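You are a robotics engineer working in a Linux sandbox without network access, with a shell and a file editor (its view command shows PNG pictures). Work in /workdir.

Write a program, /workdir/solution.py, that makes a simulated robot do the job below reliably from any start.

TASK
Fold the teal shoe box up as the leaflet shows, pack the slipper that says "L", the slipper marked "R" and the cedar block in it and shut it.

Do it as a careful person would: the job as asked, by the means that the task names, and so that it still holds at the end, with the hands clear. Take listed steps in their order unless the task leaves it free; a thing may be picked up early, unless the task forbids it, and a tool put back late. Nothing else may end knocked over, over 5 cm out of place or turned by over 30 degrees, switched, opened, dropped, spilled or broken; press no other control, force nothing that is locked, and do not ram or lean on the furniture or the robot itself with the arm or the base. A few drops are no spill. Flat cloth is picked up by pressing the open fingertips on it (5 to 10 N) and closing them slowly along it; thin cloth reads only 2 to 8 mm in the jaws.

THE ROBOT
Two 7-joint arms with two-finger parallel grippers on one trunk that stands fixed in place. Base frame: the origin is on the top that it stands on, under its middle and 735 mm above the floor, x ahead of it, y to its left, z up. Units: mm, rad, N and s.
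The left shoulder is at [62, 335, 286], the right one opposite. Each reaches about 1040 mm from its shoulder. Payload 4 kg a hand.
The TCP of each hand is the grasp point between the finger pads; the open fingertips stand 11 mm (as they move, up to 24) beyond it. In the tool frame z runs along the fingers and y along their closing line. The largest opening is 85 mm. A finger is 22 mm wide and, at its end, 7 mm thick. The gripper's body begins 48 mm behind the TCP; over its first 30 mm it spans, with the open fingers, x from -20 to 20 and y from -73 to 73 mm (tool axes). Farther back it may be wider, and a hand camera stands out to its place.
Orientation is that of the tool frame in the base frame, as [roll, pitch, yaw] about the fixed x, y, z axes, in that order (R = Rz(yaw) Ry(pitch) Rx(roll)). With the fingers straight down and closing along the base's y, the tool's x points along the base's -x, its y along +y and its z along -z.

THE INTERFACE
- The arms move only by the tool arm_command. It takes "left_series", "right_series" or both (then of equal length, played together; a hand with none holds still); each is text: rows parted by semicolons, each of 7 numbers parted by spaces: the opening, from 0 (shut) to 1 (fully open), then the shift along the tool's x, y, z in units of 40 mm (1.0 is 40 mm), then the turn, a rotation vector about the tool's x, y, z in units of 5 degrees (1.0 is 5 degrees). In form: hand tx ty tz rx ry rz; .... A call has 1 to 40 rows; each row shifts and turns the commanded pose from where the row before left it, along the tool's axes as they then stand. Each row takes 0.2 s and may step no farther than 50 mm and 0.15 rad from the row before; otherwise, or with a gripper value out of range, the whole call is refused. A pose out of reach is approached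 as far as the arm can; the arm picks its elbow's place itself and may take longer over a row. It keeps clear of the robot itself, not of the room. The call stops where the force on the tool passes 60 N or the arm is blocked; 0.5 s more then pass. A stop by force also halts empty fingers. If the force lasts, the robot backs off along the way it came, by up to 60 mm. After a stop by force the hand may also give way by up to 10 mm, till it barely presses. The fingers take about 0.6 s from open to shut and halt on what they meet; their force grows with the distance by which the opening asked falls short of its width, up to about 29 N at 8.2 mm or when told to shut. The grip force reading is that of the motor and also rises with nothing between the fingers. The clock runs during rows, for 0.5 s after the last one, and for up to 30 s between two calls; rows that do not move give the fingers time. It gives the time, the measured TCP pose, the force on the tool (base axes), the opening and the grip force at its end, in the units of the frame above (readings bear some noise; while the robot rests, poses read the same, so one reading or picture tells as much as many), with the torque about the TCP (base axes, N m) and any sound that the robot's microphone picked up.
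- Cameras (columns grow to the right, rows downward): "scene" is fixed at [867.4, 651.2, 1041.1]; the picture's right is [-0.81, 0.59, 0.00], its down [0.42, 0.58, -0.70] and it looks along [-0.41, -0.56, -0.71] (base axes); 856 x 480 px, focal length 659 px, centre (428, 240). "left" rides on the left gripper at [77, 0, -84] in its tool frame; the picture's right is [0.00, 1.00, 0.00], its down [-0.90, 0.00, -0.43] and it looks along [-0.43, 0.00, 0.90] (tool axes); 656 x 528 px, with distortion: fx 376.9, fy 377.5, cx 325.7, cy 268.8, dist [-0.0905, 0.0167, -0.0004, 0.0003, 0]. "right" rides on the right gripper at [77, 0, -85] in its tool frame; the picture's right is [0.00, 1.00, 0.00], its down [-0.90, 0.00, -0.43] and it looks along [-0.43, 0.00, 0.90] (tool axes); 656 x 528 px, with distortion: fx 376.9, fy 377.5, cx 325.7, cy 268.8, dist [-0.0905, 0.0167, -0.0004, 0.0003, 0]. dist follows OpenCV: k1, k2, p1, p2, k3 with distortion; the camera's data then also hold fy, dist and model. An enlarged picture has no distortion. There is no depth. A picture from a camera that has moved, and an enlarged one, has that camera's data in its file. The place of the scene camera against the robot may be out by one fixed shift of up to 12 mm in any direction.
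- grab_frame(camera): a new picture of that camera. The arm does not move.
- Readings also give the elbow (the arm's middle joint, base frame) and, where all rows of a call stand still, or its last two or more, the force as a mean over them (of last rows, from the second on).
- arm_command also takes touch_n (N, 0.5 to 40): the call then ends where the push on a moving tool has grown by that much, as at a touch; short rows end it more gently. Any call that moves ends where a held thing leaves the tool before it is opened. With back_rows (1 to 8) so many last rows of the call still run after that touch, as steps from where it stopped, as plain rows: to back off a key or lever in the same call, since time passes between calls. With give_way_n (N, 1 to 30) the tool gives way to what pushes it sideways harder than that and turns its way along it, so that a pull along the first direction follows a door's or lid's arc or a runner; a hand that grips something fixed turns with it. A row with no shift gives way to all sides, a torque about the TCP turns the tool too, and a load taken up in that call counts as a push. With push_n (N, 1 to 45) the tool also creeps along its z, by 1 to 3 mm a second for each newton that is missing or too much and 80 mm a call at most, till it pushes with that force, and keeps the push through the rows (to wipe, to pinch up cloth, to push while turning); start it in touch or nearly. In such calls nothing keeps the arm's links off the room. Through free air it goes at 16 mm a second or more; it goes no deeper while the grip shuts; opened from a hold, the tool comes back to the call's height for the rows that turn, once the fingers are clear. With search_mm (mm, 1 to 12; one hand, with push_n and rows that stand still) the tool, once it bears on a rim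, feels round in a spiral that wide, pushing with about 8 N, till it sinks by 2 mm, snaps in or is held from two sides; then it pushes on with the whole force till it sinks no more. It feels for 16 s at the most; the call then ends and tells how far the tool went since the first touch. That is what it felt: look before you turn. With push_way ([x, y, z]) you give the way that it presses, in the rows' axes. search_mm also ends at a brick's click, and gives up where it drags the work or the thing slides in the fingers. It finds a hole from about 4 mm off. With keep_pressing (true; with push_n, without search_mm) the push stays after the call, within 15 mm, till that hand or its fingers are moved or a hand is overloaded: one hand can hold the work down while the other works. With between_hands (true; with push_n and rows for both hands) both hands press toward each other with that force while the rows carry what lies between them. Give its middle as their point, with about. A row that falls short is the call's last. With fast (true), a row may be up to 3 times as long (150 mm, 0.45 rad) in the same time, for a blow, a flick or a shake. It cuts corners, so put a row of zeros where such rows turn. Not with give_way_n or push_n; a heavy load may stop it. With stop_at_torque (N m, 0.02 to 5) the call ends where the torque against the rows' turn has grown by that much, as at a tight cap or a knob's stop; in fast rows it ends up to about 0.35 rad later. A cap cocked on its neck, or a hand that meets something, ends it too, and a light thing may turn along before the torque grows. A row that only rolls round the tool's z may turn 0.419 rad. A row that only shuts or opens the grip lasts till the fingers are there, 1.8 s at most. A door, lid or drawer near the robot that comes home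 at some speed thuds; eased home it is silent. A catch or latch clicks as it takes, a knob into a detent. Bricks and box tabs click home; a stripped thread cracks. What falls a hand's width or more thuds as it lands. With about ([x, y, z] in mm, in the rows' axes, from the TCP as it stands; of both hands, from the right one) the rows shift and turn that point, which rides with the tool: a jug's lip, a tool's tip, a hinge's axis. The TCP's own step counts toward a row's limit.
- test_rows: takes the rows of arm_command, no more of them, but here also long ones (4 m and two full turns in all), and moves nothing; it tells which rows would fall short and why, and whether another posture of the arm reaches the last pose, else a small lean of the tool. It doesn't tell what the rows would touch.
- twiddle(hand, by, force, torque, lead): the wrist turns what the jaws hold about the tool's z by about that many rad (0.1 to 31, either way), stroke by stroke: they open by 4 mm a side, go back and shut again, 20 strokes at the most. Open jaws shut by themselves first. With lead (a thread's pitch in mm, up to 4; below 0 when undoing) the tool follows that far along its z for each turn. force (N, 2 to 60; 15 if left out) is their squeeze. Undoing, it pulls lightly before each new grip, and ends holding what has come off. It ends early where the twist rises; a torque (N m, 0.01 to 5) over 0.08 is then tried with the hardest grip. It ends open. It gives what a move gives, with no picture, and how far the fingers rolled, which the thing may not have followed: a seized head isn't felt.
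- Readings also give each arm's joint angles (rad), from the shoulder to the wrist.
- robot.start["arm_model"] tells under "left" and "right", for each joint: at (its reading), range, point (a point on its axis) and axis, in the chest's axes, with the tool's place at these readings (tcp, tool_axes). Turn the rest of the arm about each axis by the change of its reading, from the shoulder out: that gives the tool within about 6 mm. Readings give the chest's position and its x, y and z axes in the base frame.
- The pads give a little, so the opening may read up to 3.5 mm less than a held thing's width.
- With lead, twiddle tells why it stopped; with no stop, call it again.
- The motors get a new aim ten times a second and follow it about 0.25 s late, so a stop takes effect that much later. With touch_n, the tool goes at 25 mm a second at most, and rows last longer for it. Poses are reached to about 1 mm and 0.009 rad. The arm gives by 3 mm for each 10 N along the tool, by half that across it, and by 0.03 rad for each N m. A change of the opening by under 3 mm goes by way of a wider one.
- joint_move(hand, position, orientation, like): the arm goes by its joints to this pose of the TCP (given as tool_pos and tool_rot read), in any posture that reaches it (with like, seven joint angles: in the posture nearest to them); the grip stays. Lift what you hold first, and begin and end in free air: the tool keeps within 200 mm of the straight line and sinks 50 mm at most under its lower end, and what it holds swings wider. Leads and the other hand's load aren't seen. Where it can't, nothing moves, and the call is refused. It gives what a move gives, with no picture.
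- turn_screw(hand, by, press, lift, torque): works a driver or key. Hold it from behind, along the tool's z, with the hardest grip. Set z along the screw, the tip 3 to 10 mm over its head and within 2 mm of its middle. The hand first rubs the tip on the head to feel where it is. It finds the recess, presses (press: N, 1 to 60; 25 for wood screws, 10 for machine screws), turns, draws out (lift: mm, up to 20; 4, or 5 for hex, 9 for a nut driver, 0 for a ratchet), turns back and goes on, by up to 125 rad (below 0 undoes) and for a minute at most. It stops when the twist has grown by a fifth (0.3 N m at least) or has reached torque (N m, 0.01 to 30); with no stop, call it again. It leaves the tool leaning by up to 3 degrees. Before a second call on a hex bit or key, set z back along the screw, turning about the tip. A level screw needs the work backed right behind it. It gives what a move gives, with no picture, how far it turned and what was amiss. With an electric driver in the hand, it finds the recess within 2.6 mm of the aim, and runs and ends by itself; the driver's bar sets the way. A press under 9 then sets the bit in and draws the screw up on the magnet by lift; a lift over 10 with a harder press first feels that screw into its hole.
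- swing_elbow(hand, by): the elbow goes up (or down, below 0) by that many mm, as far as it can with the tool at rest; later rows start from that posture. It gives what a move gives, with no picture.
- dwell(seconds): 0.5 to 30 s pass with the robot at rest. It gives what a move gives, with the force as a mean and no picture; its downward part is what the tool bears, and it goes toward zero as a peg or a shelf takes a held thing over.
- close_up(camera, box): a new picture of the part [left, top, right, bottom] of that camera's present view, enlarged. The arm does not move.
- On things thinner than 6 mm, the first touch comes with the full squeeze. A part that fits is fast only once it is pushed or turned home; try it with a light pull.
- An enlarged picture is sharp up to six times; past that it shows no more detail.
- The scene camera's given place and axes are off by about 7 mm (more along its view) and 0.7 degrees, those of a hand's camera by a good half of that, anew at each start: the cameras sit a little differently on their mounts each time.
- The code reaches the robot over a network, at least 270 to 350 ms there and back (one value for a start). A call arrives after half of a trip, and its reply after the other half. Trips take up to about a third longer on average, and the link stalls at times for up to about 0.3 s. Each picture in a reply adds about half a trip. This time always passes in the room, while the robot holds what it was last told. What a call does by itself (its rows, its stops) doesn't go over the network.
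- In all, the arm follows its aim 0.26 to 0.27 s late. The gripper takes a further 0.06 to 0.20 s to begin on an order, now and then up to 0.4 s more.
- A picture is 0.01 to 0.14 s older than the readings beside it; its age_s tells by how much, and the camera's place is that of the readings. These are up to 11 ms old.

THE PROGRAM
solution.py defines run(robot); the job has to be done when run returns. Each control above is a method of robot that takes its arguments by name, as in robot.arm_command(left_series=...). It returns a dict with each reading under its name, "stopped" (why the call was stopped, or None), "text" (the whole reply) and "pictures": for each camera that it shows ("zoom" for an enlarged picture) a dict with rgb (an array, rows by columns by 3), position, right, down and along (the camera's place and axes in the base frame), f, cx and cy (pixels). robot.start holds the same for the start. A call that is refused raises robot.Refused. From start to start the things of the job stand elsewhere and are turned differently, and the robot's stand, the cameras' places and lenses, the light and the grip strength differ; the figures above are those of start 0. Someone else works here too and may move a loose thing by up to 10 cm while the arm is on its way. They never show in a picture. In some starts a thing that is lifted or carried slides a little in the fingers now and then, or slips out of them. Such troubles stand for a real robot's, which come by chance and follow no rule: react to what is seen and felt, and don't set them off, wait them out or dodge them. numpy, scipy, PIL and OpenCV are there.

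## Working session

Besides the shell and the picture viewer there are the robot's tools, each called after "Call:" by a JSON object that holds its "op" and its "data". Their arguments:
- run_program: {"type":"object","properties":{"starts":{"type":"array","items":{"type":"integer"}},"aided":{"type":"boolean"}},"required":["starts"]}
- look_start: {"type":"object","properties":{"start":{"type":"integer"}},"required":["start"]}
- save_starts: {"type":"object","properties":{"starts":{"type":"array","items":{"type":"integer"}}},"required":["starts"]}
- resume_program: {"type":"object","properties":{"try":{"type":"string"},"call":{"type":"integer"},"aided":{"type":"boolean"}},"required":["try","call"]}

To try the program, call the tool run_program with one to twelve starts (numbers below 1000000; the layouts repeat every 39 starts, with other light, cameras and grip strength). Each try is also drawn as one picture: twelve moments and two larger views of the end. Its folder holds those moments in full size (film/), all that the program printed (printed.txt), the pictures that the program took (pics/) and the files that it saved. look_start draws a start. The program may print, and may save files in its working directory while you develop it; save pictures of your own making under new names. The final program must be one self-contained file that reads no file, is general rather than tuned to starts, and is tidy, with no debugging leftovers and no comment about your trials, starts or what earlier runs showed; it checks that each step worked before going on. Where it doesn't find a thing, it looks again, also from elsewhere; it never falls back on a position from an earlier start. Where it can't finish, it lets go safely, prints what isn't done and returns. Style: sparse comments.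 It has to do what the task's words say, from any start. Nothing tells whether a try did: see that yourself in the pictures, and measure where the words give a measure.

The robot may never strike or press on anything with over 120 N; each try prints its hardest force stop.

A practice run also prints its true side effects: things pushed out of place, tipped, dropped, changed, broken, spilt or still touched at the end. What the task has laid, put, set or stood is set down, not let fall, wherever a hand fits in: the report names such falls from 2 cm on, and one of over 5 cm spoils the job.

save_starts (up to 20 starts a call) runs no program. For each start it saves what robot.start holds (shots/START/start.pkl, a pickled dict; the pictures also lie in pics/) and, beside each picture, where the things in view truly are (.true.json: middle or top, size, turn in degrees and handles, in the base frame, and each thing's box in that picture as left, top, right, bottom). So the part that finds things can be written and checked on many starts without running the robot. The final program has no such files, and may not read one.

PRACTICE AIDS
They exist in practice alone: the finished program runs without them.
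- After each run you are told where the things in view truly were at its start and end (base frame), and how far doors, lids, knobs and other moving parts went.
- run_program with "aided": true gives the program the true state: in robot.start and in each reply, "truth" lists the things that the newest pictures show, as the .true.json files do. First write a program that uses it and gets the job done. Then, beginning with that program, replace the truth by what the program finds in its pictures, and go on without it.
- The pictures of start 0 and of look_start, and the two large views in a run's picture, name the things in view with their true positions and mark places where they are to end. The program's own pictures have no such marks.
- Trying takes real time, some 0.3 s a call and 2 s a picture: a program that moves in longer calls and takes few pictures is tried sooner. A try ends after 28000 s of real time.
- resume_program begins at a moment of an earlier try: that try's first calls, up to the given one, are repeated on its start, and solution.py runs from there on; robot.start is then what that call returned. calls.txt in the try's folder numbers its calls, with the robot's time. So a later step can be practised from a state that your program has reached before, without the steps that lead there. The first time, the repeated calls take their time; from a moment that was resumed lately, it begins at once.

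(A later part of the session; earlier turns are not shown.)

Call:
{"op": "run_program", "data": {"starts": [4,5,8,48,49,50,51,20,21,22,23,25], "aided": true}}

```text
start 4: the program ran to its end; ended at 780 s after 339 calls; force stops 0; side effects: none; picture: runs/056_start4/film.png
truly, at the start (base frame, mm): teal shoe box middle [256.0, 116.0, 2.0], turned 109.0 degrees; slipper middle [267.0, 625.0, 25.0], turned -74.0 degrees; teal shoe box inside top [252.0, 115.0, 3.0], turned 109.0 degrees; slipper middle [177.0, 601.0, 25.0], turned -77.0 degrees; cedar block middle [257.0, 483.0, 17.0], turned -161.0 degrees; teal shoe box left front ear middle [404.0, 20.0, 2.0], turned to -0.0 degrees (shut 90.0, open 0.0); teal shoe box front wall middle [360.0, 152.0, 2.0], turned to 0.0 degrees (shut 90.0, open 0.0); white work board middle [234.0, 570.0, 4.0], turned -165.0 degrees; teal shoe box left outer wall middle [303.0, -21.0, 2.0], turned to 0.0 degrees (shut 90.0, open 0.0); teal shoe box left wall top middle [316.0, -59.0, 2.0], turned to 0.0 degrees (shut 90.0, open 0.0); teal shoe box left inner wall middle [329.0, -96.0, 2.0], turned to 0.0 degrees (shut 90.0, open 0.0); teal shoe box left back ear middle [198.0, -51.0, 2.0], turned to 0.0 degrees (shut 90.0, open 0.0); teal shoe box back wall middle [151.0, 80.0, 2.0], turned to -0.0 degrees (shut 90.0, open 0.0); teal shoe box right front ear middle [314.0, 283.0, 2.0], turned to -0.0 degrees (shut 90.0, open 0.0); teal shoe box right outer wall middle [208.0, 253.0, 2.0], turned to 0.0 degrees (shut 90.0, open 0.0); teal shoe box right wall top middle [195.0, 291.0, 2.0], turned to 0.0 degrees (shut 90.0, open 0.0)
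truly, at the end (base frame, mm): teal shoe box right wall top middle [319.0, 61.0, 74.0], turned to 94.8 degrees (shut 90.0, open 0.0); teal shoe box right lid wing middle [316.0, 53.0, 44.0], turned to 89.2 degrees (shut 90.0, open 0.0); teal shoe box right front ear middle [359.0, 65.0, 37.0], turned to 89.6 degrees (shut 90.0, open 0.0); teal shoe box right outer wall middle [318.0, 65.0, 38.0], turned to 89.6 degrees (shut 90.0, open 0.0); teal shoe box right inner wall middle [319.0, 57.0, 38.0], turned to 84.7 degrees (shut 90.0, open 0.0); teal shoe box lid middle [324.0, -44.0, 72.0], turned to 94.0 degrees (shut 90.0, open 0.0); teal shoe box left wall top middle [339.0, -148.0, 74.0], turned to 94.8 degrees (shut 90.0, open 0.0); teal shoe box front wall middle [403.0, -36.0, 38.0], turned to 89.1 degrees (shut 90.0, open 0.0); teal shoe box tuck flap middle [398.0, -37.0, 37.0], turned to 85.4 degrees (shut 90.0, open 0.0); teal shoe box left lid wing middle [335.0, -141.0, 44.0], turned to 88.7 degrees (shut 90.0, open 0.0); teal shoe box left inner wall middle [339.0, -145.0, 38.0], turned to 85.1 degrees (shut 90.0, open 0.0); teal shoe box left outer wall middle [339.0, -152.0, 38.0], turned to 89.7 degrees (shut 90.0, open 0.0); teal shoe box left front ear middle [379.0, -144.0, 37.0], turned to 89.6 degrees (shut 90.0, open 0.0); teal shoe box back wall middle [254.0, -51.0, 38.0], turned to 87.8 degrees (shut 90.0, open 0.0)
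truly, parts that move: teal shoe box left front ear turns from 90 (shut) to 0 (open) degrees: -0 at the start, -78.8 to 167.7 on the way, 89.6 at the end; teal shoe box front wall turns from 90 (shut) to 0 (open) degrees: 0 at the start, 0 to 162.5 on the way, 89.1 at the end; teal shoe box left outer wall turns from 90 (shut) to 0 (open) degrees: 0 at the start, 0 to 90.3 on the way, 89.7 at the end; teal shoe box left wall top turns from 90 (shut) to 0 (open) degrees: 0 at the start, 0 to 155.1 on the way, 94.8 at the end; teal shoe box left inner wall turns from 90 (shut) to 0 (open) degrees: 0 at the start, 0 to 100.1 on the way, 85.1 at the end; teal shoe box left back ear turns from 90 (shut) to 0 (open) degrees: 0 at the start, 0 to 170.3 on the way, 89.6 at the end; teal shoe box back wall turns from 90 (shut) to 0 (open) degrees: -0 at the start, -0.2 to 91.8 on the way, 87.8 at the end; teal shoe box right front ear turns from 90 (shut) to 0 (open) degrees: -0 at the start, -78.8 to 166.4 on the way, 89.6 at the end
The box is folded, packed and shut.

start 5: the program ran to its end; ended at 852 s after 374 calls; force stops 0; side effects: none; picture: runs/056_start5/film.png
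truly, at the start (base frame, mm): teal shoe box middle [336.0, 134.0, 2.0], turned 119.0 degrees; slipper middle [321.0, 599.0, 25.0], turned -111.0 degrees; teal shoe box inside top [333.0, 132.0, 3.0], turned 119.0 degrees; slipper middle [235.0, 634.0, 25.0], turned -114.0 degrees; cedar block middle [227.0, 492.0, 17.0], turned 162.0 degrees; teal shoe box left outer wall middle [406.0, 6.0, 2.0], turned to 0.0 degrees (shut 90.0, open 0.0); teal shoe box left wall top middle [425.0, -29.0, 2.0], turned to 0.0 degrees (shut 90.0, open 0.0); teal shoe box left back ear middle [307.0, -40.0, 2.0], turned to 0.0 degrees (shut 90.0, open 0.0); teal shoe box left front ear middle [499.0, 64.0, 2.0], turned to -0.0 degrees (shut 90.0, open 0.0); teal shoe box back wall middle [239.0, 81.0, 2.0], turned to -0.0 degrees (shut 90.0, open 0.0); teal shoe box front wall middle [433.0, 187.0, 2.0], turned to 0.0 degrees (shut 90.0, open 0.0); teal shoe box left inner wall middle [443.0, -63.0, 2.0], turned to 0.0 degrees (shut 90.0, open 0.0); teal shoe box right outer wall middle [267.0, 261.0, 2.0], turned to 0.0 degrees (shut 90.0, open 0.0); teal shoe box left lid wing middle [202.0, -81.0, 2.0], turned to 0.0 degrees (shut 90.0, open 0.0); teal shoe box lid middle [144.0, 29.0, 2.0], turned to 0.0 degrees (shut 90.0, open 0.0); teal shoe box right front ear middle [366.0, 308.0, 2.0], turned to -0.0 degrees (shut 90.0, open 0.0)
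truly, at the end (base frame, mm): teal shoe box right wall top middle [318.0, 57.0, 74.0], turned to 94.7 degrees (shut 90.0, open 0.0); teal shoe box right lid wing middle [315.0, 49.0, 44.0], turned to 89.2 degrees (shut 90.0, open 0.0); teal shoe box right outer wall middle [318.0, 61.0, 38.0], turned to 89.6 degrees (shut 90.0, open 0.0); teal shoe box right inner wall middle [319.0, 53.0, 38.0], turned to 84.7 degrees (shut 90.0, open 0.0); teal shoe box left wall top middle [336.0, -152.0, 74.0], turned to 94.8 degrees (shut 90.0, open 0.0); teal shoe box lid middle [323.0, -48.0, 72.0], turned to 94.1 degrees (shut 90.0, open 0.0); teal shoe box front wall middle [401.0, -41.0, 38.0], turned to 89.6 degrees (shut 90.0, open 0.0); teal shoe box left lid wing middle [332.0, -145.0, 44.0], turned to 88.6 degrees (shut 90.0, open 0.0); teal shoe box tuck flap middle [396.0, -42.0, 37.0], turned to 85.3 degrees (shut 90.0, open 0.0); teal shoe box left inner wall middle [336.0, -149.0, 38.0], turned to 85.2 degrees (shut 90.0, open 0.0); teal shoe box left outer wall middle [336.0, -156.0, 38.0], turned to 89.7 degrees (shut 90.0, open 0.0); teal shoe box left front ear middle [376.0, -149.0, 37.0], turned to 89.6 degrees (shut 90.0, open 0.0); teal shoe box back wall middle [252.0, -54.0, 38.0], turned to 87.7 degrees (shut 90.0, open 0.0)
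truly, parts that move: teal shoe box left outer wall turns from 90 (shut) to 0 (open) degrees: 0 at the start, 0 to 90 on the way, 89.7 at the end; teal shoe box left wall top turns from 90 (shut) to 0 (open) degrees: 0 at the start, 0 to 155.5 on the way, 94.8 at the end; teal shoe box left back ear turns from 90 (shut) to 0 (open) degrees: 0 at the start, 0 to 170.9 on the way, 89.6 at the end; teal shoe box left front ear turns from 90 (shut) to 0 (open) degrees: -0 at the start, -78.8 to 167.3 on the way, 89.6 at the end; teal shoe box back wall turns from 90 (shut) to 0 (open) degrees: -0 at the start, -0.2 to 91.8 on the way, 87.7 at the end; teal shoe box front wall turns from 90 (shut) to 0 (open) degrees: 0 at the start, 0 to 162.3 on the way, 89.6 at the end; teal shoe box left inner wall turns from 90 (shut) to 0 (open) degrees: 0 at the start, 0 to 100.1 on the way, 85.2 at the end; teal shoe box right outer wall turns from 90 (shut) to 0 (open) degrees: 0 at the start, 0 to 90.3 on the way, 89.6 at the end
The box is folded, packed and shut.

start 8: the program ran to its end; ended at 558 s after 245 calls; force stops 0; side effects: none; picture: runs/056_start8/film.png
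truly, at the start (base frame, mm): teal shoe box middle [299.0, -83.0, 2.0], turned 81.0 degrees; slipper middle [334.0, 324.0, 25.0], turned 178.0 degrees; teal shoe box inside top [295.0, -82.0, 3.0], turned 81.0 degrees; slipper middle [339.0, 418.0, 25.0], turned 175.0 degrees; cedar block middle [201.0, 378.0, 17.0], turned 91.0 degrees; teal shoe box right front ear middle [428.0, 38.0, 2.0], turned to -0.0 degrees (shut 90.0, open 0.0); teal shoe box right outer wall middle [321.0, 61.0, 2.0], turned to 0.0 degrees (shut 90.0, open 0.0); teal shoe box right wall top middle [327.0, 100.0, 2.0], turned to 0.0 degrees (shut 90.0, open 0.0); teal shoe box right inner wall middle [333.0, 139.0, 2.0], turned to 0.0 degrees (shut 90.0, open 0.0); teal shoe box front wall middle [408.0, -99.0, 2.0], turned to 0.0 degrees (shut 90.0, open 0.0); white work board middle [291.0, 373.0, 4.0], turned 87.0 degrees; teal shoe box right back ear middle [212.0, 71.0, 2.0], turned to 0.0 degrees (shut 90.0, open 0.0); teal shoe box back wall middle [189.0, -66.0, 2.0], turned to -0.0 degrees (shut 90.0, open 0.0); teal shoe box right lid wing middle [99.0, 74.0, 2.0], turned to 0.0 degrees (shut 90.0, open 0.0); teal shoe box left front ear middle [386.0, -236.0, 2.0], turned to -0.0 degrees (shut 90.0, open 0.0); teal shoe box left outer wall middle [277.0, -226.0, 2.0], turned to 0.0 degrees (shut 90.0, open 0.0)
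truly, at the end (base frame, mm): teal shoe box middle [357.0, -62.0, 2.0], turned 104.0 degrees; slipper middle [356.0, 78.0, 67.0], turned 100.0 degrees; teal shoe box inside top [353.0, -63.0, 3.0], turned 104.0 degrees; slipper middle [339.0, 418.0, 25.0], turned 175.0 degrees; cedar block middle [201.0, 378.0, 17.0], turned 91.0 degrees; teal shoe box tuck flap middle [265.0, -86.0, 251.0], turned to -0.0 degrees (shut 90.0, open 0.0); teal shoe box right lid wing middle [242.0, 37.0, 148.0], turned to 0.1 degrees (shut 90.0, open 0.0); teal shoe box lid middle [273.0, -84.0, 147.0], turned to -0.5 degrees (shut 90.0, open 0.0); teal shoe box right wall top middle [330.0, 40.0, 74.0], turned to 94.7 degrees (shut 90.0, open 0.0); teal shoe box left lid wing middle [304.0, -205.0, 148.0], turned to 0.1 degrees (shut 90.0, open 0.0); teal shoe box right inner wall middle [331.0, 36.0, 38.0], turned to 84.7 degrees (shut 90.0, open 0.0); teal shoe box right outer wall middle [330.0, 43.0, 38.0], turned to 89.6 degrees (shut 90.0, open 0.0); teal shoe box right front ear middle [370.0, 50.0, 38.0], turned to 89.6 degrees (shut 90.0, open 0.0); teal shoe box back wall middle [282.0, -81.0, 38.0], turned to 85.5 degrees (shut 90.0, open 0.0); teal shoe box left wall top middle [383.0, -164.0, 74.0], turned to 94.7 degrees (shut 90.0, open 0.0); teal shoe box front wall middle [429.0, -44.0, 38.0], turned to 88.1 degrees (shut 90.0, open 0.0)
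truly, parts that move: teal shoe box right front ear turns from 90 (shut) to 0 (open) degrees: -0 at the start, -78.8 to 167.3 on the way, 89.6 at the end; teal shoe box right outer wall turns from 90 (shut) to 0 (open) degrees: 0 at the start, 0 to 90 on the way, 89.6 at the end; teal shoe box right wall top turns from 90 (shut) to 0 (open) degrees: 0 at the start, 0 to 155.3 on the way, 94.7 at the end; teal shoe box right inner wall turns from 90 (shut) to 0 (open) degrees: 0 at the start, 0 to 106.3 on the way, 84.7 at the end; teal shoe box front wall turns from 90 (shut) to 0 (open) degrees: 0 at the start, 0 to 162.1 on the way, 88.1 at the end; teal shoe box right back ear turns from 90 (shut) to 0 (open) degrees: 0 at the start, 0 to 170.6 on the way, 89.6 at the end; teal shoe box back wall turns from 90 (shut) to 0 (open) degrees: -0 at the start, -0.4 to 90.5 on the way, 85.5 at the end; teal shoe box right lid wing turns from 90 (shut) to 0 (open) degrees: 0 at the start, 0 to 0.1 on the way, 0.1 at the end
slipper L: it does not go into the box
Stopped, as not all things to be packed are to be seen. Not done: slipper L, slipper R, cedar block, tuck flap, shutting the lid.

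start 48: the program ran to its end; ended at 786 s after 342 calls; force stops 0; side effects: none; picture: runs/056_start48/film.png
truly, at the start (base frame, mm): teal shoe box middle [295.0, -249.0, 2.0], turned 119.0 degrees; slipper middle [278.0, 313.0, 25.0], turned -27.0 degrees; teal shoe box inside top [292.0, -251.0, 3.0], turned 119.0 degrees; slipper middle [235.0, 230.0, 25.0], turned -30.0 degrees; cedar block middle [376.0, 209.0, 17.0], turned -114.0 degrees; teal shoe box front wall middle [391.0, -195.0, 2.0], turned to 0.0 degrees (shut 90.0, open 0.0); teal shoe box left front ear middle [458.0, -316.0, 2.0], turned to -0.0 degrees (shut 90.0, open 0.0); teal shoe box left outer wall middle [366.0, -375.0, 2.0], turned to 0.0 degrees (shut 90.0, open 0.0); teal shoe box right front ear middle [322.0, -74.0, 2.0], turned to -0.0 degrees (shut 90.0, open 0.0); teal shoe box left wall top middle [386.0, -410.0, 2.0], turned to 0.0 degrees (shut 90.0, open 0.0); white work board middle [296.0, 251.0, 4.0], turned -118.0 degrees; teal shoe box left inner wall middle [405.0, -444.0, 2.0], turned to 0.0 degrees (shut 90.0, open 0.0); teal shoe box right outer wall middle [224.0, -122.0, 2.0], turned to 0.0 degrees (shut 90.0, open 0.0); teal shoe box left back ear middle [268.0, -423.0, 2.0], turned to 0.0 degrees (shut 90.0, open 0.0); teal shoe box back wall middle [199.0, -303.0, 2.0], turned to -0.0 degrees (shut 90.0, open 0.0); teal shoe box right wall top middle [204.0, -88.0, 2.0], turned to 0.0 degrees (shut 90.0, open 0.0)
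truly, at the end (base frame, mm): teal shoe box right wall top middle [322.0, 61.0, 74.0], turned to 94.8 degrees (shut 90.0, open 0.0); teal shoe box left wall top middle [342.0, -149.0, 74.0], turned to 94.8 degrees (shut 90.0, open 0.0); teal shoe box right lid wing middle [318.0, 53.0, 44.0], turned to 88.5 degrees (shut 90.0, open 0.0); teal shoe box left lid wing middle [337.0, -142.0, 44.0], turned to 88.4 degrees (shut 90.0, open 0.0); teal shoe box right front ear middle [363.0, 64.0, 37.0], turned to 89.6 degrees (shut 90.0, open 0.0); teal shoe box left front ear middle [383.0, -145.0, 37.0], turned to 89.6 degrees (shut 90.0, open 0.0); teal shoe box right outer wall middle [322.0, 64.0, 38.0], turned to 89.7 degrees (shut 90.0, open 0.0); teal shoe box left outer wall middle [342.0, -152.0, 38.0], turned to 89.7 degrees (shut 90.0, open 0.0); teal shoe box right inner wall middle [322.0, 57.0, 38.0], turned to 85.3 degrees (shut 90.0, open 0.0); teal shoe box left inner wall middle [342.0, -146.0, 38.0], turned to 85.4 degrees (shut 90.0, open 0.0); teal shoe box lid middle [327.0, -45.0, 72.0], turned to 94.6 degrees (shut 90.0, open 0.0); teal shoe box front wall middle [406.0, -37.0, 38.0], turned to 89.0 degrees (shut 90.0, open 0.0); teal shoe box tuck flap middle [401.0, -38.0, 37.0], turned to 84.7 degrees (shut 90.0, open 0.0); white work board middle [296.0, 251.0, 4.0], turned -118.0 degrees; teal shoe box back wall middle [257.0, -51.0, 38.0], turned to 87.2 degrees (shut 90.0, open 0.0)
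truly, parts that move: teal shoe box front wall turns from 90 (shut) to 0 (open) degrees: 0 at the start, 0 to 162 on the way, 89 at the end; teal shoe box left front ear turns from 90 (shut) to 0 (open) degrees: -0 at the start, -78.8 to 167.6 on the way, 89.6 at the end; teal shoe box left outer wall turns from 90 (shut) to 0 (open) degrees: 0 at the start, -0.1 to 90 on the way, 89.7 at the end; teal shoe box right front ear turns from 90 (shut) to 0 (open) degrees: -0 at the start, -78.8 to 165.4 on the way, 89.6 at the end; teal shoe box left wall top turns from 90 (shut) to 0 (open) degrees: 0 at the start, 0 to 155.9 on the way, 94.8 at the end; teal shoe box left inner wall turns from 90 (shut) to 0 (open) degrees: 0 at the start, 0 to 110.3 on the way, 85.4 at the end; teal shoe box right outer wall turns from 90 (shut) to 0 (open) degrees: 0 at the start, -0.1 to 90.3 on the way, 89.7 at the end; teal shoe box left back ear turns from 90 (shut) to 0 (open) degrees: 0 at the start, 0 to 169.9 on the way, 89.6 at the end
The box is folded, packed and shut.

start 49: the program ran to its end; ended at 770 s after 327 calls; force stops 0; side effects: none; picture: runs/056_start49/film.png
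truly, at the start (base frame, mm): teal shoe box middle [274.0, -207.0, 2.0], turned 71.0 degrees; slipper middle [258.0, 275.0, 25.0], turned -21.0 degrees; teal shoe box inside top [270.0, -205.0, 3.0], turned 71.0 degrees; slipper middle [223.0, 189.0, 25.0], turned -24.0 degrees; cedar block middle [366.0, 181.0, 17.0], turned -108.0 degrees; teal shoe box right front ear middle [423.0, -112.0, 2.0], turned to -0.0 degrees (shut 90.0, open 0.0); teal shoe box right inner wall middle [348.0, 5.0, 2.0], turned to 0.0 degrees (shut 90.0, open 0.0); white work board middle [282.0, 215.0, 4.0], turned -112.0 degrees; teal shoe box front wall middle [377.0, -243.0, 2.0], turned to 0.0 degrees (shut 90.0, open 0.0); teal shoe box right outer wall middle [322.0, -70.0, 2.0], turned to 0.0 degrees (shut 90.0, open 0.0); teal shoe box right wall top middle [335.0, -32.0, 2.0], turned to 0.0 degrees (shut 90.0, open 0.0); teal shoe box left front ear middle [330.0, -374.0, 2.0], turned to -0.0 degrees (shut 90.0, open 0.0); teal shoe box right back ear middle [217.0, -39.0, 2.0], turned to 0.0 degrees (shut 90.0, open 0.0); teal shoe box back wall middle [169.0, -170.0, 2.0], turned to -0.0 degrees (shut 90.0, open 0.0); teal shoe box left outer wall middle [225.0, -343.0, 2.0], turned to 0.0 degrees (shut 90.0, open 0.0)
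truly, at the end (base frame, mm): teal shoe box right wall top middle [324.0, 0.0, 74.0], turned to 94.6 degrees (shut 90.0, open 0.0); teal shoe box left wall top middle [341.0, -210.0, 74.0], turned to 94.8 degrees (shut 90.0, open 0.0); teal shoe box right lid wing middle [321.0, -8.0, 44.0], turned to 88.6 degrees (shut 90.0, open 0.0); teal shoe box left lid wing middle [337.0, -202.0, 44.0], turned to 88.7 degrees (shut 90.0, open 0.0); teal shoe box right front ear middle [364.0, 3.0, 37.0], turned to 89.6 degrees (shut 90.0, open 0.0); teal shoe box left front ear middle [382.0, -206.0, 37.0], turned to 89.6 degrees (shut 90.0, open 0.0); teal shoe box right outer wall middle [323.0, 3.0, 38.0], turned to 89.7 degrees (shut 90.0, open 0.0); teal shoe box left outer wall middle [342.0, -213.0, 38.0], turned to 89.7 degrees (shut 90.0, open 0.0); teal shoe box right inner wall middle [324.0, -4.0, 38.0], turned to 85.3 degrees (shut 90.0, open 0.0); teal shoe box left inner wall middle [341.0, -206.0, 38.0], turned to 85.1 degrees (shut 90.0, open 0.0); teal shoe box lid middle [328.0, -105.0, 72.0], turned to 94.0 degrees (shut 90.0, open 0.0); teal shoe box front wall middle [407.0, -99.0, 38.0], turned to 89.6 degrees (shut 90.0, open 0.0); teal shoe box tuck flap middle [402.0, -99.0, 37.0], turned to 85.3 degrees (shut 90.0, open 0.0); teal shoe box back wall middle [257.0, -111.0, 38.0], turned to 87.8 degrees (shut 90.0, open 0.0); white work board middle [282.0, 215.0, 4.0], turned -112.0 degrees
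truly, parts that move: teal shoe box right front ear turns from 90 (shut) to 0 (open) degrees: -0 at the start, -78.8 to 167.2 on the way, 89.6 at the end; teal shoe box right inner wall turns from 90 (shut) to 0 (open) degrees: 0 at the start, 0 to 108.7 on the way, 85.3 at the end; teal shoe box front wall turns from 90 (shut) to 0 (open) degrees: 0 at the start, 0 to 162.4 on the way, 89.6 at the end; teal shoe box right outer wall turns from 90 (shut) to 0 (open) degrees: 0 at the start, 0 to 90.3 on the way, 89.7 at the end; teal shoe box right wall top turns from 90 (shut) to 0 (open) degrees: 0 at the start, 0 to 155.7 on the way, 94.6 at the end; teal shoe box left front ear turns from 90 (shut) to 0 (open) degrees: -0 at the start, -78.8 to 167.5 on the way, 89.6 at the end; teal shoe box right back ear turns from 90 (shut) to 0 (open) degrees: 0 at the start, 0 to 170.7 on the way, 89.6 at the end; teal shoe box back wall turns from 90 (shut) to 0 (open) degrees: -0 at the start, -0.4 to 91.5 on the way, 87.8 at the end
The box is folded, packed and shut.

start 50: the program ran to its end; ended at 755 s after 320 calls; force stops 0; side effects: none; picture: runs/056_start50/film.png
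truly, at the start (base frame, mm): teal shoe box middle [313.0, -247.0, 2.0], turned 72.0 degrees; slipper middle [253.0, 327.0, 25.0], turned 5.0 degrees; teal shoe box inside top [309.0, -245.0, 3.0], turned 72.0 degrees; slipper middle [259.0, 234.0, 25.0], turned 2.0 degrees; cedar block middle [391.0, 290.0, 17.0], turned -82.0 degrees; teal shoe box right front ear middle [459.0, -148.0, 2.0], turned to -0.0 degrees (shut 90.0, open 0.0); teal shoe box right outer wall middle [357.0, -109.0, 2.0], turned to 0.0 degrees (shut 90.0, open 0.0); teal shoe box right wall top middle [369.0, -71.0, 2.0], turned to 0.0 degrees (shut 90.0, open 0.0); teal shoe box right inner wall middle [381.0, -33.0, 2.0], turned to 0.0 degrees (shut 90.0, open 0.0); teal shoe box front wall middle [418.0, -280.0, 2.0], turned to 0.0 degrees (shut 90.0, open 0.0); white work board middle [301.0, 284.0, 4.0], turned -86.0 degrees; teal shoe box right back ear middle [251.0, -81.0, 2.0], turned to 0.0 degrees (shut 90.0, open 0.0); teal shoe box back wall middle [207.0, -213.0, 2.0], turned to -0.0 degrees (shut 90.0, open 0.0); teal shoe box left front ear middle [374.0, -412.0, 2.0], turned to -0.0 degrees (shut 90.0, open 0.0); teal shoe box left outer wall middle [268.0, -385.0, 2.0], turned to 0.0 degrees (shut 90.0, open 0.0); teal shoe box right lid wing middle [140.0, -60.0, 2.0], turned to 0.0 degrees (shut 90.0, open 0.0)
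truly, at the end (base frame, mm): teal shoe box right wall top middle [342.0, 104.0, 74.0], turned to 94.8 degrees (shut 90.0, open 0.0); teal shoe box left wall top middle [341.0, -107.0, 74.0], turned to 94.8 degrees (shut 90.0, open 0.0); teal shoe box right lid wing middle [338.0, 96.0, 44.0], turned to 88.7 degrees (shut 90.0, open 0.0); teal shoe box left lid wing middle [337.0, -99.0, 44.0], turned to 89.2 degrees (shut 90.0, open 0.0); teal shoe box right front ear middle [383.0, 103.0, 38.0], turned to 89.6 degrees (shut 90.0, open 0.0); teal shoe box left front ear middle [382.0, -107.0, 38.0], turned to 89.6 degrees (shut 90.0, open 0.0); teal shoe box right outer wall middle [342.0, 107.0, 38.0], turned to 89.7 degrees (shut 90.0, open 0.0); teal shoe box left outer wall middle [341.0, -110.0, 38.0], turned to 89.6 degrees (shut 90.0, open 0.0); teal shoe box right inner wall middle [342.0, 100.0, 38.0], turned to 85.2 degrees (shut 90.0, open 0.0); teal shoe box left inner wall middle [341.0, -103.0, 38.0], turned to 84.7 degrees (shut 90.0, open 0.0); teal shoe box lid middle [337.0, -1.0, 72.0], turned to 94.4 degrees (shut 90.0, open 0.0); teal shoe box front wall middle [416.0, -2.0, 38.0], turned to 88.7 degrees (shut 90.0, open 0.0); teal shoe box tuck flap middle [411.0, -2.0, 37.0], turned to 85.0 degrees (shut 90.0, open 0.0); teal shoe box back wall middle [266.0, -1.0, 38.0], turned to 87.4 degrees (shut 90.0, open 0.0); white work board middle [301.0, 284.0, 4.0], turned -86.0 degrees
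truly, parts that move: teal shoe box right front ear turns from 90 (shut) to 0 (open) degrees: -0 at the start, -78.8 to 167.6 on the way, 89.6 at the end; teal shoe box right outer wall turns from 90 (shut) to 0 (open) degrees: 0 at the start, 0 to 90.3 on the way, 89.7 at the end; teal shoe box right wall top turns from 90 (shut) to 0 (open) degrees: 0 at the start, 0 to 155.9 on the way, 94.8 at the end; teal shoe box right inner wall turns from 90 (shut) to 0 (open) degrees: 0 at the start, 0 to 99.5 on the way, 85.2 at the end; teal shoe box front wall turns from 90 (shut) to 0 (open) degrees: 0 at the start, 0 to 162.4 on the way, 88.7 at the end; teal shoe box right back ear turns from 90 (shut) to 0 (open) degrees: 0 at the start, 0 to 170.1 on the way, 89.6 at the end; teal shoe box back wall turns from 90 (shut) to 0 (open) degrees: -0 at the start, -0.2 to 91.8 on the way, 87.4 at the end; teal shoe box left front ear turns from 90 (shut) to 0 (open) degrees: -0 at the start, -78.8 to 167.7 on the way, 89.6 at the end
The box is folded, packed and shut.

start 51: the program ran to its end; ended at 816 s after 365 calls; force stops 0; side effects: none; picture: runs/056_start51/film.png
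truly, at the start (base frame, mm): teal shoe box middle [318.0, -258.0, 2.0], turned 99.0 degrees; slipper middle [271.0, 266.0, 25.0], turned 17.0 degrees; teal shoe box inside top [315.0, -258.0, 3.0], turned 99.0 degrees; slipper middle [297.0, 176.0, 25.0], turned 14.0 degrees; cedar block middle [413.0, 259.0, 17.0], turned -70.0 degrees; teal shoe box front wall middle [427.0, -241.0, 2.0], turned to 0.0 degrees (shut 90.0, open 0.0); teal shoe box left front ear middle [448.0, -378.0, 2.0], turned to -0.0 degrees (shut 90.0, open 0.0); teal shoe box right front ear middle [405.0, -104.0, 2.0], turned to -0.0 degrees (shut 90.0, open 0.0); teal shoe box left outer wall middle [340.0, -401.0, 2.0], turned to 0.0 degrees (shut 90.0, open 0.0); white work board middle [327.0, 234.0, 4.0], turned -74.0 degrees; teal shoe box left wall top middle [347.0, -440.0, 2.0], turned to 0.0 degrees (shut 90.0, open 0.0); teal shoe box right outer wall middle [296.0, -114.0, 2.0], turned to 0.0 degrees (shut 90.0, open 0.0); teal shoe box left inner wall middle [353.0, -479.0, 2.0], turned to 0.0 degrees (shut 90.0, open 0.0); teal shoe box right wall top middle [290.0, -75.0, 2.0], turned to 0.0 degrees (shut 90.0, open 0.0); teal shoe box right inner wall middle [284.0, -36.0, 2.0], turned to 0.0 degrees (shut 90.0, open 0.0); teal shoe box back wall middle [209.0, -274.0, 2.0], turned to -0.0 degrees (shut 90.0, open 0.0)
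truly, at the end (base frame, mm): teal shoe box right wall top middle [326.0, 1.0, 74.0], turned to 94.8 degrees (shut 90.0, open 0.0); teal shoe box left wall top middle [343.0, -209.0, 74.0], turned to 94.8 degrees (shut 90.0, open 0.0); teal shoe box right lid wing middle [323.0, -7.0, 44.0], turned to 89.2 degrees (shut 90.0, open 0.0); teal shoe box left lid wing middle [339.0, -202.0, 44.0], turned to 88.3 degrees (shut 90.0, open 0.0); teal shoe box right front ear middle [366.0, 4.0, 37.0], turned to 89.6 degrees (shut 90.0, open 0.0); teal shoe box right outer wall middle [325.0, 4.0, 38.0], turned to 89.6 degrees (shut 90.0, open 0.0); teal shoe box left front ear middle [383.0, -206.0, 37.0], turned to 89.6 degrees (shut 90.0, open 0.0); teal shoe box left outer wall middle [343.0, -212.0, 38.0], turned to 89.7 degrees (shut 90.0, open 0.0); teal shoe box right inner wall middle [326.0, -3.0, 38.0], turned to 84.7 degrees (shut 90.0, open 0.0); teal shoe box left inner wall middle [343.0, -206.0, 38.0], turned to 85.5 degrees (shut 90.0, open 0.0); teal shoe box lid middle [331.0, -104.0, 72.0], turned to 93.4 degrees (shut 90.0, open 0.0); teal shoe box front wall middle [408.0, -98.0, 38.0], turned to 89.4 degrees (shut 90.0, open 0.0); teal shoe box tuck flap middle [404.0, -98.0, 37.0], turned to 86.0 degrees (shut 90.0, open 0.0); teal shoe box back wall middle [259.0, -110.0, 38.0], turned to 88.4 degrees (shut 90.0, open 0.0); white work board middle [327.0, 234.0, 4.0], turned -74.0 degrees
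truly, parts that move: teal shoe box front wall turns from 90 (shut) to 0 (open) degrees: 0 at the start, 0 to 162 on the way, 89.4 at the end; teal shoe box left front ear turns from 90 (shut) to 0 (open) degrees: -0 at the start, -78.8 to 167.6 on the way, 89.6 at the end; teal shoe box right front ear turns from 90 (shut) to 0 (open) degrees: -0 at the start, -78.8 to 166.2 on the way, 89.6 at the end; teal shoe box left outer wall turns from 90 (shut) to 0 (open) degrees: 0 at the start, 0 to 90.3 on the way, 89.7 at the end; teal shoe box left wall top turns from 90 (shut) to 0 (open) degrees: 0 at the start, 0 to 156 on the way, 94.8 at the end; teal shoe box right outer wall turns from 90 (shut) to 0 (open) degrees: 0 at the start, 0 to 90.3 on the way, 89.6 at the end; teal shoe box left inner wall turns from 90 (shut) to 0 (open) degrees: 0 at the start, 0 to 109.4 on the way, 85.5 at the end; teal shoe box right wall top turns from 90 (shut) to 0 (open) degrees: 0 at the start, 0 to 156.2 on the way, 94.8 at the end
slipper L: right hand out of reach, approached as far as the arm can: row 8 (row 8: the arm would meet the other arm; short by 10.0 mm and 0.122 rad)
slipper L: right hand out of reach, approached as far as the arm can: row 8 (row 8: the arm would meet the other arm; short by 9.0 mm and 0.122 rad)
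The box is folded, packed and shut.

start 20: the program ran to its end; ended at 792 s after 337 calls; force stops 0; side effects: none; picture: runs/056_start20/film.png
truly, at the start (base frame, mm): teal shoe box middle [246.0, -138.0, 2.0], turned 109.0 degrees; slipper middle [306.0, 341.0, 25.0], turned -71.0 degrees; teal shoe box inside top [242.0, -140.0, 3.0], turned 109.0 degrees; slipper middle [217.0, 312.0, 25.0], turned -74.0 degrees; cedar block middle [304.0, 198.0, 17.0], turned -158.0 degrees; white work board middle [276.0, 284.0, 4.0], turned -162.0 degrees; teal shoe box front wall middle [351.0, -103.0, 2.0], turned to 0.0 degrees (shut 90.0, open 0.0); teal shoe box right front ear middle [305.0, 28.0, 2.0], turned to -0.0 degrees (shut 90.0, open 0.0); teal shoe box right outer wall middle [200.0, -1.0, 2.0], turned to 0.0 degrees (shut 90.0, open 0.0); teal shoe box left front ear middle [394.0, -235.0, 2.0], turned to -0.0 degrees (shut 90.0, open 0.0); teal shoe box right wall top middle [187.0, 37.0, 2.0], turned to 0.0 degrees (shut 90.0, open 0.0); teal shoe box right inner wall middle [175.0, 74.0, 2.0], turned to 0.0 degrees (shut 90.0, open 0.0); teal shoe box left outer wall middle [292.0, -276.0, 2.0], turned to 0.0 degrees (shut 90.0, open 0.0); teal shoe box back wall middle [141.0, -174.0, 2.0], turned to -0.0 degrees (shut 90.0, open 0.0); teal shoe box left wall top middle [305.0, -314.0, 2.0], turned to 0.0 degrees (shut 90.0, open 0.0); teal shoe box right back ear middle [98.0, -42.0, 2.0], turned to 0.0 degrees (shut 90.0, open 0.0)
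truly, at the end (base frame, mm): teal shoe box right wall top middle [343.0, 89.0, 74.0], turned to 94.8 degrees (shut 90.0, open 0.0); teal shoe box left wall top middle [343.0, -121.0, 74.0], turned to 94.7 degrees (shut 90.0, open 0.0); teal shoe box right lid wing middle [339.0, 82.0, 44.0], turned to 88.6 degrees (shut 90.0, open 0.0); teal shoe box left lid wing middle [339.0, -113.0, 44.0], turned to 89.2 degrees (shut 90.0, open 0.0); teal shoe box right front ear middle [384.0, 89.0, 38.0], turned to 89.6 degrees (shut 90.0, open 0.0); teal shoe box left front ear middle [384.0, -121.0, 38.0], turned to 89.6 degrees (shut 90.0, open 0.0); teal shoe box right outer wall middle [343.0, 93.0, 38.0], turned to 89.7 degrees (shut 90.0, open 0.0); teal shoe box left outer wall middle [343.0, -124.0, 38.0], turned to 89.6 degrees (shut 90.0, open 0.0); teal shoe box right inner wall middle [343.0, 86.0, 38.0], turned to 85.2 degrees (shut 90.0, open 0.0); teal shoe box left inner wall middle [343.0, -117.0, 38.0], turned to 84.7 degrees (shut 90.0, open 0.0); teal shoe box lid middle [338.0, -16.0, 72.0], turned to 94.2 degrees (shut 90.0, open 0.0); teal shoe box front wall middle [418.0, -16.0, 38.0], turned to 88.6 degrees (shut 90.0, open 0.0); teal shoe box tuck flap middle [412.0, -16.0, 37.0], turned to 85.1 degrees (shut 90.0, open 0.0); teal shoe box back wall middle [267.0, -16.0, 38.0], turned to 87.6 degrees (shut 90.0, open 0.0); white work board middle [281.0, 283.0, 4.0], turned -159.0 degrees
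truly, parts that move: teal shoe box front wall turns from 90 (shut) to 0 (open) degrees: 0 at the start, 0 to 162.2 on the way, 88.6 at the end; teal shoe box right front ear turns from 90 (shut) to 0 (open) degrees: -0 at the start, -78.8 to 167.6 on the way, 89.6 at the end; teal shoe box right outer wall turns from 90 (shut) to 0 (open) degrees: 0 at the start, 0 to 90.3 on the way, 89.7 at the end; teal shoe box left front ear turns from 90 (shut) to 0 (open) degrees: -0 at the start, -78.8 to 167.7 on the way, 89.6 at the end; teal shoe box right wall top turns from 90 (shut) to 0 (open) degrees: 0 at the start, 0 to 155.8 on the way, 94.8 at the end; teal shoe box right inner wall turns from 90 (shut) to 0 (open) degrees: 0 at the start, 0 to 99.6 on the way, 85.2 at the end; teal shoe box left outer wall turns from 90 (shut) to 0 (open) degrees: 0 at the start, 0 to 89.9 on the way, 89.6 at the end; teal shoe box back wall turns from 90 (shut) to 0 (open) degrees: -0 at the start, -0.3 to 91.8 on the way, 87.6 at the end
slipper R: the fingers missed it
The box is folded, packed and shut.

start 21: the program ran to its end; ended at 772 s after 325 calls; force stops 0; side effects: none; picture: runs/056_start21/film.png
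truly, at the start (base frame, mm): teal shoe box middle [267.0, -248.0, 2.0], turned 121.0 degrees; slipper middle [234.0, 179.0, 25.0], turned 80.0 degrees; teal shoe box inside top [264.0, -250.0, 3.0], turned 121.0 degrees; slipper middle [326.0, 161.0, 25.0], turned 77.0 degrees; cedar block middle [306.0, 302.0, 17.0], turned -7.0 degrees; teal shoe box left front ear middle [433.0, -310.0, 2.0], turned to -0.0 degrees (shut 90.0, open 0.0); teal shoe box front wall middle [361.0, -191.0, 2.0], turned to 0.0 degrees (shut 90.0, open 0.0); teal shoe box left outer wall middle [343.0, -372.0, 2.0], turned to 0.0 degrees (shut 90.0, open 0.0); teal shoe box left wall top middle [364.0, -406.0, 2.0], turned to 0.0 degrees (shut 90.0, open 0.0); teal shoe box left inner wall middle [384.0, -440.0, 2.0], turned to 0.0 degrees (shut 90.0, open 0.0); white work board middle [289.0, 214.0, 4.0], turned -11.0 degrees; teal shoe box right front ear middle [288.0, -73.0, 2.0], turned to -0.0 degrees (shut 90.0, open 0.0); teal shoe box left back ear middle [246.0, -424.0, 2.0], turned to 0.0 degrees (shut 90.0, open 0.0); teal shoe box back wall middle [173.0, -306.0, 2.0], turned to -0.0 degrees (shut 90.0, open 0.0); teal shoe box right outer wall middle [191.0, -125.0, 2.0], turned to 0.0 degrees (shut 90.0, open 0.0); teal shoe box right wall top middle [171.0, -91.0, 2.0], turned to 0.0 degrees (shut 90.0, open 0.0)
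truly, at the end (base frame, mm): teal shoe box right wall top middle [326.0, -2.0, 74.0], turned to 94.7 degrees (shut 90.0, open 0.0); teal shoe box left wall top middle [343.0, -212.0, 74.0], turned to 94.8 degrees (shut 90.0, open 0.0); teal shoe box right lid wing middle [322.0, -10.0, 44.0], turned to 89.1 degrees (shut 90.0, open 0.0); teal shoe box left lid wing middle [338.0, -204.0, 44.0], turned to 89.2 degrees (shut 90.0, open 0.0); teal shoe box right front ear middle [367.0, 1.0, 37.0], turned to 89.6 degrees (shut 90.0, open 0.0); teal shoe box left front ear middle [384.0, -208.0, 37.0], turned to 89.6 degrees (shut 90.0, open 0.0); teal shoe box right outer wall middle [326.0, 1.0, 38.0], turned to 89.6 degrees (shut 90.0, open 0.0); teal shoe box left outer wall middle [344.0, -215.0, 38.0], turned to 89.6 degrees (shut 90.0, open 0.0); teal shoe box right inner wall middle [327.0, -6.0, 38.0], turned to 84.8 degrees (shut 90.0, open 0.0); teal shoe box left inner wall middle [343.0, -208.0, 38.0], turned to 84.7 degrees (shut 90.0, open 0.0); teal shoe box lid middle [329.0, -107.0, 72.0], turned to 94.9 degrees (shut 90.0, open 0.0); teal shoe box front wall middle [409.0, -101.0, 38.0], turned to 88.9 degrees (shut 90.0, open 0.0); teal shoe box tuck flap middle [403.0, -101.0, 37.0], turned to 84.3 degrees (shut 90.0, open 0.0); teal shoe box back wall middle [259.0, -113.0, 38.0], turned to 86.9 degrees (shut 90.0, open 0.0); white work board middle [289.0, 214.0, 4.0], turned -11.0 degrees
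truly, parts that move: teal shoe box left front ear turns from 90 (shut) to 0 (open) degrees: -0 at the start, -78.8 to 168.1 on the way, 89.6 at the end; teal shoe box front wall turns from 90 (shut) to 0 (open) degrees: 0 at the start, 0 to 162.1 on the way, 88.9 at the end; teal shoe box left outer wall turns from 90 (shut) to 0 (open) degrees: 0 at the start, 0 to 90.3 on the way, 89.6 at the end; teal shoe box left wall top turns from 90 (shut) to 0 (open) degrees: 0 at the start, 0 to 155.9 on the way, 94.8 at the end; teal shoe box left inner wall turns from 90 (shut) to 0 (open) degrees: 0 at the start, 0 to 100.5 on the way, 84.7 at the end; teal shoe box right front ear turns from 90 (shut) to 0 (open) degrees: -0 at the start, -78.8 to 164.1 on the way, 89.6 at the end; teal shoe box left back ear turns from 90 (shut) to 0 (open) degrees: 0 at the start, 0 to 170.3 on the way, 89.6 at the end; teal shoe box back wall turns from 90 (shut) to 0 (open) degrees: -0 at the start, -0.3 to 91.8 on the way, 86.9 at the end
The box is folded, packed and shut.

start 22: the program ran to its end; ended at 1091 s after 486 calls; force stops 3, the hardest at 67 N; side effects: none; picture: runs/056_start22/film.png
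truly, at the start (base frame, mm): teal shoe box middle [258.0, 83.0, 2.0], turned 110.0 degrees; slipper middle [151.0, 548.0, 25.0], turned -167.0 degrees; teal shoe box inside top [255.0, 82.0, 3.0], turned 110.0 degrees; slipper middle [131.0, 640.0, 25.0], turned -170.0 degrees; cedar block middle [9.0, 566.0, 17.0], turned 106.0 degrees; white work board middle [97.0, 585.0, 4.0], turned 102.0 degrees; teal shoe box left front ear middle [408.0, -10.0, 2.0], turned to -0.0 degrees (shut 90.0, open 0.0); teal shoe box left outer wall middle [308.0, -53.0, 2.0], turned to 0.0 degrees (shut 90.0, open 0.0); teal shoe box left wall top middle [321.0, -91.0, 2.0], turned to 0.0 degrees (shut 90.0, open 0.0); teal shoe box front wall middle [362.0, 121.0, 2.0], turned to 0.0 degrees (shut 90.0, open 0.0); teal shoe box left inner wall middle [335.0, -128.0, 2.0], turned to 0.0 degrees (shut 90.0, open 0.0); teal shoe box left back ear middle [203.0, -84.0, 2.0], turned to 0.0 degrees (shut 90.0, open 0.0); teal shoe box back wall middle [154.0, 46.0, 2.0], turned to -0.0 degrees (shut 90.0, open 0.0); teal shoe box right front ear middle [314.0, 251.0, 2.0], turned to -0.0 degrees (shut 90.0, open 0.0); teal shoe box right outer wall middle [209.0, 220.0, 2.0], turned to 0.0 degrees (shut 90.0, open 0.0); teal shoe box left lid wing middle [93.0, -109.0, 2.0], turned to 0.0 degrees (shut 90.0, open 0.0)
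truly, at the end (base frame, mm): teal shoe box right wall top middle [320.0, 58.0, 74.0], turned to 94.8 degrees (shut 90.0, open 0.0); teal shoe box right lid wing middle [317.0, 50.0, 44.0], turned to 88.8 degrees (shut 90.0, open 0.0); teal shoe box right front ear middle [360.0, 62.0, 37.0], turned to 89.6 degrees (shut 90.0, open 0.0); teal shoe box right outer wall middle [320.0, 62.0, 38.0], turned to 89.7 degrees (shut 90.0, open 0.0); teal shoe box right inner wall middle [320.0, 55.0, 38.0], turned to 85.0 degrees (shut 90.0, open 0.0); teal shoe box lid middle [325.0, -47.0, 72.0], turned to 94.0 degrees (shut 90.0, open 0.0); teal shoe box left wall top middle [339.0, -151.0, 74.0], turned to 94.7 degrees (shut 90.0, open 0.0); teal shoe box front wall middle [403.0, -40.0, 38.0], turned to 89.3 degrees (shut 90.0, open 0.0); teal shoe box tuck flap middle [398.0, -40.0, 37.0], turned to 85.3 degrees (shut 90.0, open 0.0); teal shoe box left lid wing middle [334.0, -144.0, 44.0], turned to 89.2 degrees (shut 90.0, open 0.0); teal shoe box left inner wall middle [338.0, -147.0, 38.0], turned to 84.7 degrees (shut 90.0, open 0.0); teal shoe box left outer wall middle [339.0, -155.0, 38.0], turned to 89.6 degrees (shut 90.0, open 0.0); teal shoe box left front ear middle [379.0, -148.0, 37.0], turned to 89.6 degrees (shut 90.0, open 0.0); teal shoe box back wall middle [254.0, -53.0, 38.0], turned to 87.8 degrees (shut 90.0, open 0.0)
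truly, parts that move: teal shoe box left front ear turns from 90 (shut) to 0 (open) degrees: -0 at the start, -78.8 to 167 on the way, 89.6 at the end; teal shoe box left outer wall turns from 90 (shut) to 0 (open) degrees: 0 at the start, 0 to 90.2 on the way, 89.6 at the end; teal shoe box left wall top turns from 90 (shut) to 0 (open) degrees: 0 at the start, 0 to 155.7 on the way, 94.7 at the end; teal shoe box front wall turns from 90 (shut) to 0 (open) degrees: 0 at the start, 0 to 162.3 on the way, 89.3 at the end; teal shoe box left inner wall turns from 90 (shut) to 0 (open) degrees: 0 at the start, 0 to 109.4 on the way, 84.7 at the end; teal shoe box left back ear turns from 90 (shut) to 0 (open) degrees: 0 at the start, 0 to 170.8 on the way, 89.6 at the end; teal shoe box back wall turns from 90 (shut) to 0 (open) degrees: -0 at the start, -0.3 to 90.8 on the way, 87.8 at the end; teal shoe box right front ear turns from 90 (shut) to 0 (open) degrees: -0 at the start, -78.8 to 167.3 on the way, 89.6 at the end
slipper L: it does not go into the box
cedar block: the fingers missed it
The box is folded, packed and shut.

start 23: the program ran to its end; ended at 797 s after 347 calls; force stops 0; side effects: none; picture: runs/056_start23/film.png
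truly, at the start (base frame, mm): teal shoe box middle [279.0, 217.0, 2.0], turned 87.0 degrees; slipper middle [204.0, 615.0, 25.0], turned 13.0 degrees; teal shoe box inside top [275.0, 217.0, 3.0], turned 87.0 degrees; slipper middle [223.0, 523.0, 25.0], turned 10.0 degrees; cedar block middle [346.0, 597.0, 17.0], turned -74.0 degrees; white work board middle [258.0, 578.0, 4.0], turned -78.0 degrees; teal shoe box left front ear middle [381.0, 73.0, 2.0], turned to -0.0 degrees (shut 90.0, open 0.0); teal shoe box front wall middle [389.0, 211.0, 2.0], turned to 0.0 degrees (shut 90.0, open 0.0); teal shoe box right inner wall middle [290.0, 441.0, 2.0], turned to 0.0 degrees (shut 90.0, open 0.0); teal shoe box left outer wall middle [272.0, 72.0, 2.0], turned to 0.0 degrees (shut 90.0, open 0.0); teal shoe box left wall top middle [270.0, 32.0, 2.0], turned to 0.0 degrees (shut 90.0, open 0.0); teal shoe box right wall top middle [288.0, 401.0, 2.0], turned to 0.0 degrees (shut 90.0, open 0.0); teal shoe box left inner wall middle [268.0, -7.0, 2.0], turned to 0.0 degrees (shut 90.0, open 0.0); teal shoe box right front ear middle [395.0, 350.0, 2.0], turned to -0.0 degrees (shut 90.0, open 0.0); teal shoe box right outer wall middle [286.0, 362.0, 2.0], turned to 0.0 degrees (shut 90.0, open 0.0); teal shoe box left back ear middle [163.0, 84.0, 2.0], turned to 0.0 degrees (shut 90.0, open 0.0)
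truly, at the end (base frame, mm): teal shoe box right wall top middle [324.0, 58.0, 74.0], turned to 94.8 degrees (shut 90.0, open 0.0); teal shoe box right lid wing middle [321.0, 51.0, 44.0], turned to 88.5 degrees (shut 90.0, open 0.0); teal shoe box right front ear middle [364.0, 61.0, 37.0], turned to 89.6 degrees (shut 90.0, open 0.0); teal shoe box right outer wall middle [323.0, 62.0, 38.0], turned to 89.7 degrees (shut 90.0, open 0.0); teal shoe box right inner wall middle [324.0, 55.0, 38.0], turned to 85.3 degrees (shut 90.0, open 0.0); teal shoe box left wall top middle [340.0, -151.0, 74.0], turned to 94.8 degrees (shut 90.0, open 0.0); teal shoe box lid middle [328.0, -47.0, 72.0], turned to 93.7 degrees (shut 90.0, open 0.0); teal shoe box left lid wing middle [336.0, -144.0, 44.0], turned to 88.2 degrees (shut 90.0, open 0.0); teal shoe box front wall middle [406.0, -41.0, 38.0], turned to 89.3 degrees (shut 90.0, open 0.0); teal shoe box tuck flap middle [401.0, -41.0, 37.0], turned to 85.7 degrees (shut 90.0, open 0.0); teal shoe box left inner wall middle [339.0, -148.0, 38.0], turned to 85.6 degrees (shut 90.0, open 0.0); teal shoe box left outer wall middle [340.0, -155.0, 38.0], turned to 89.7 degrees (shut 90.0, open 0.0); teal shoe box left front ear middle [380.0, -148.0, 37.0], turned to 89.6 degrees (shut 90.0, open 0.0); teal shoe box back wall middle [257.0, -52.0, 38.0], turned to 88.1 degrees (shut 90.0, open 0.0)
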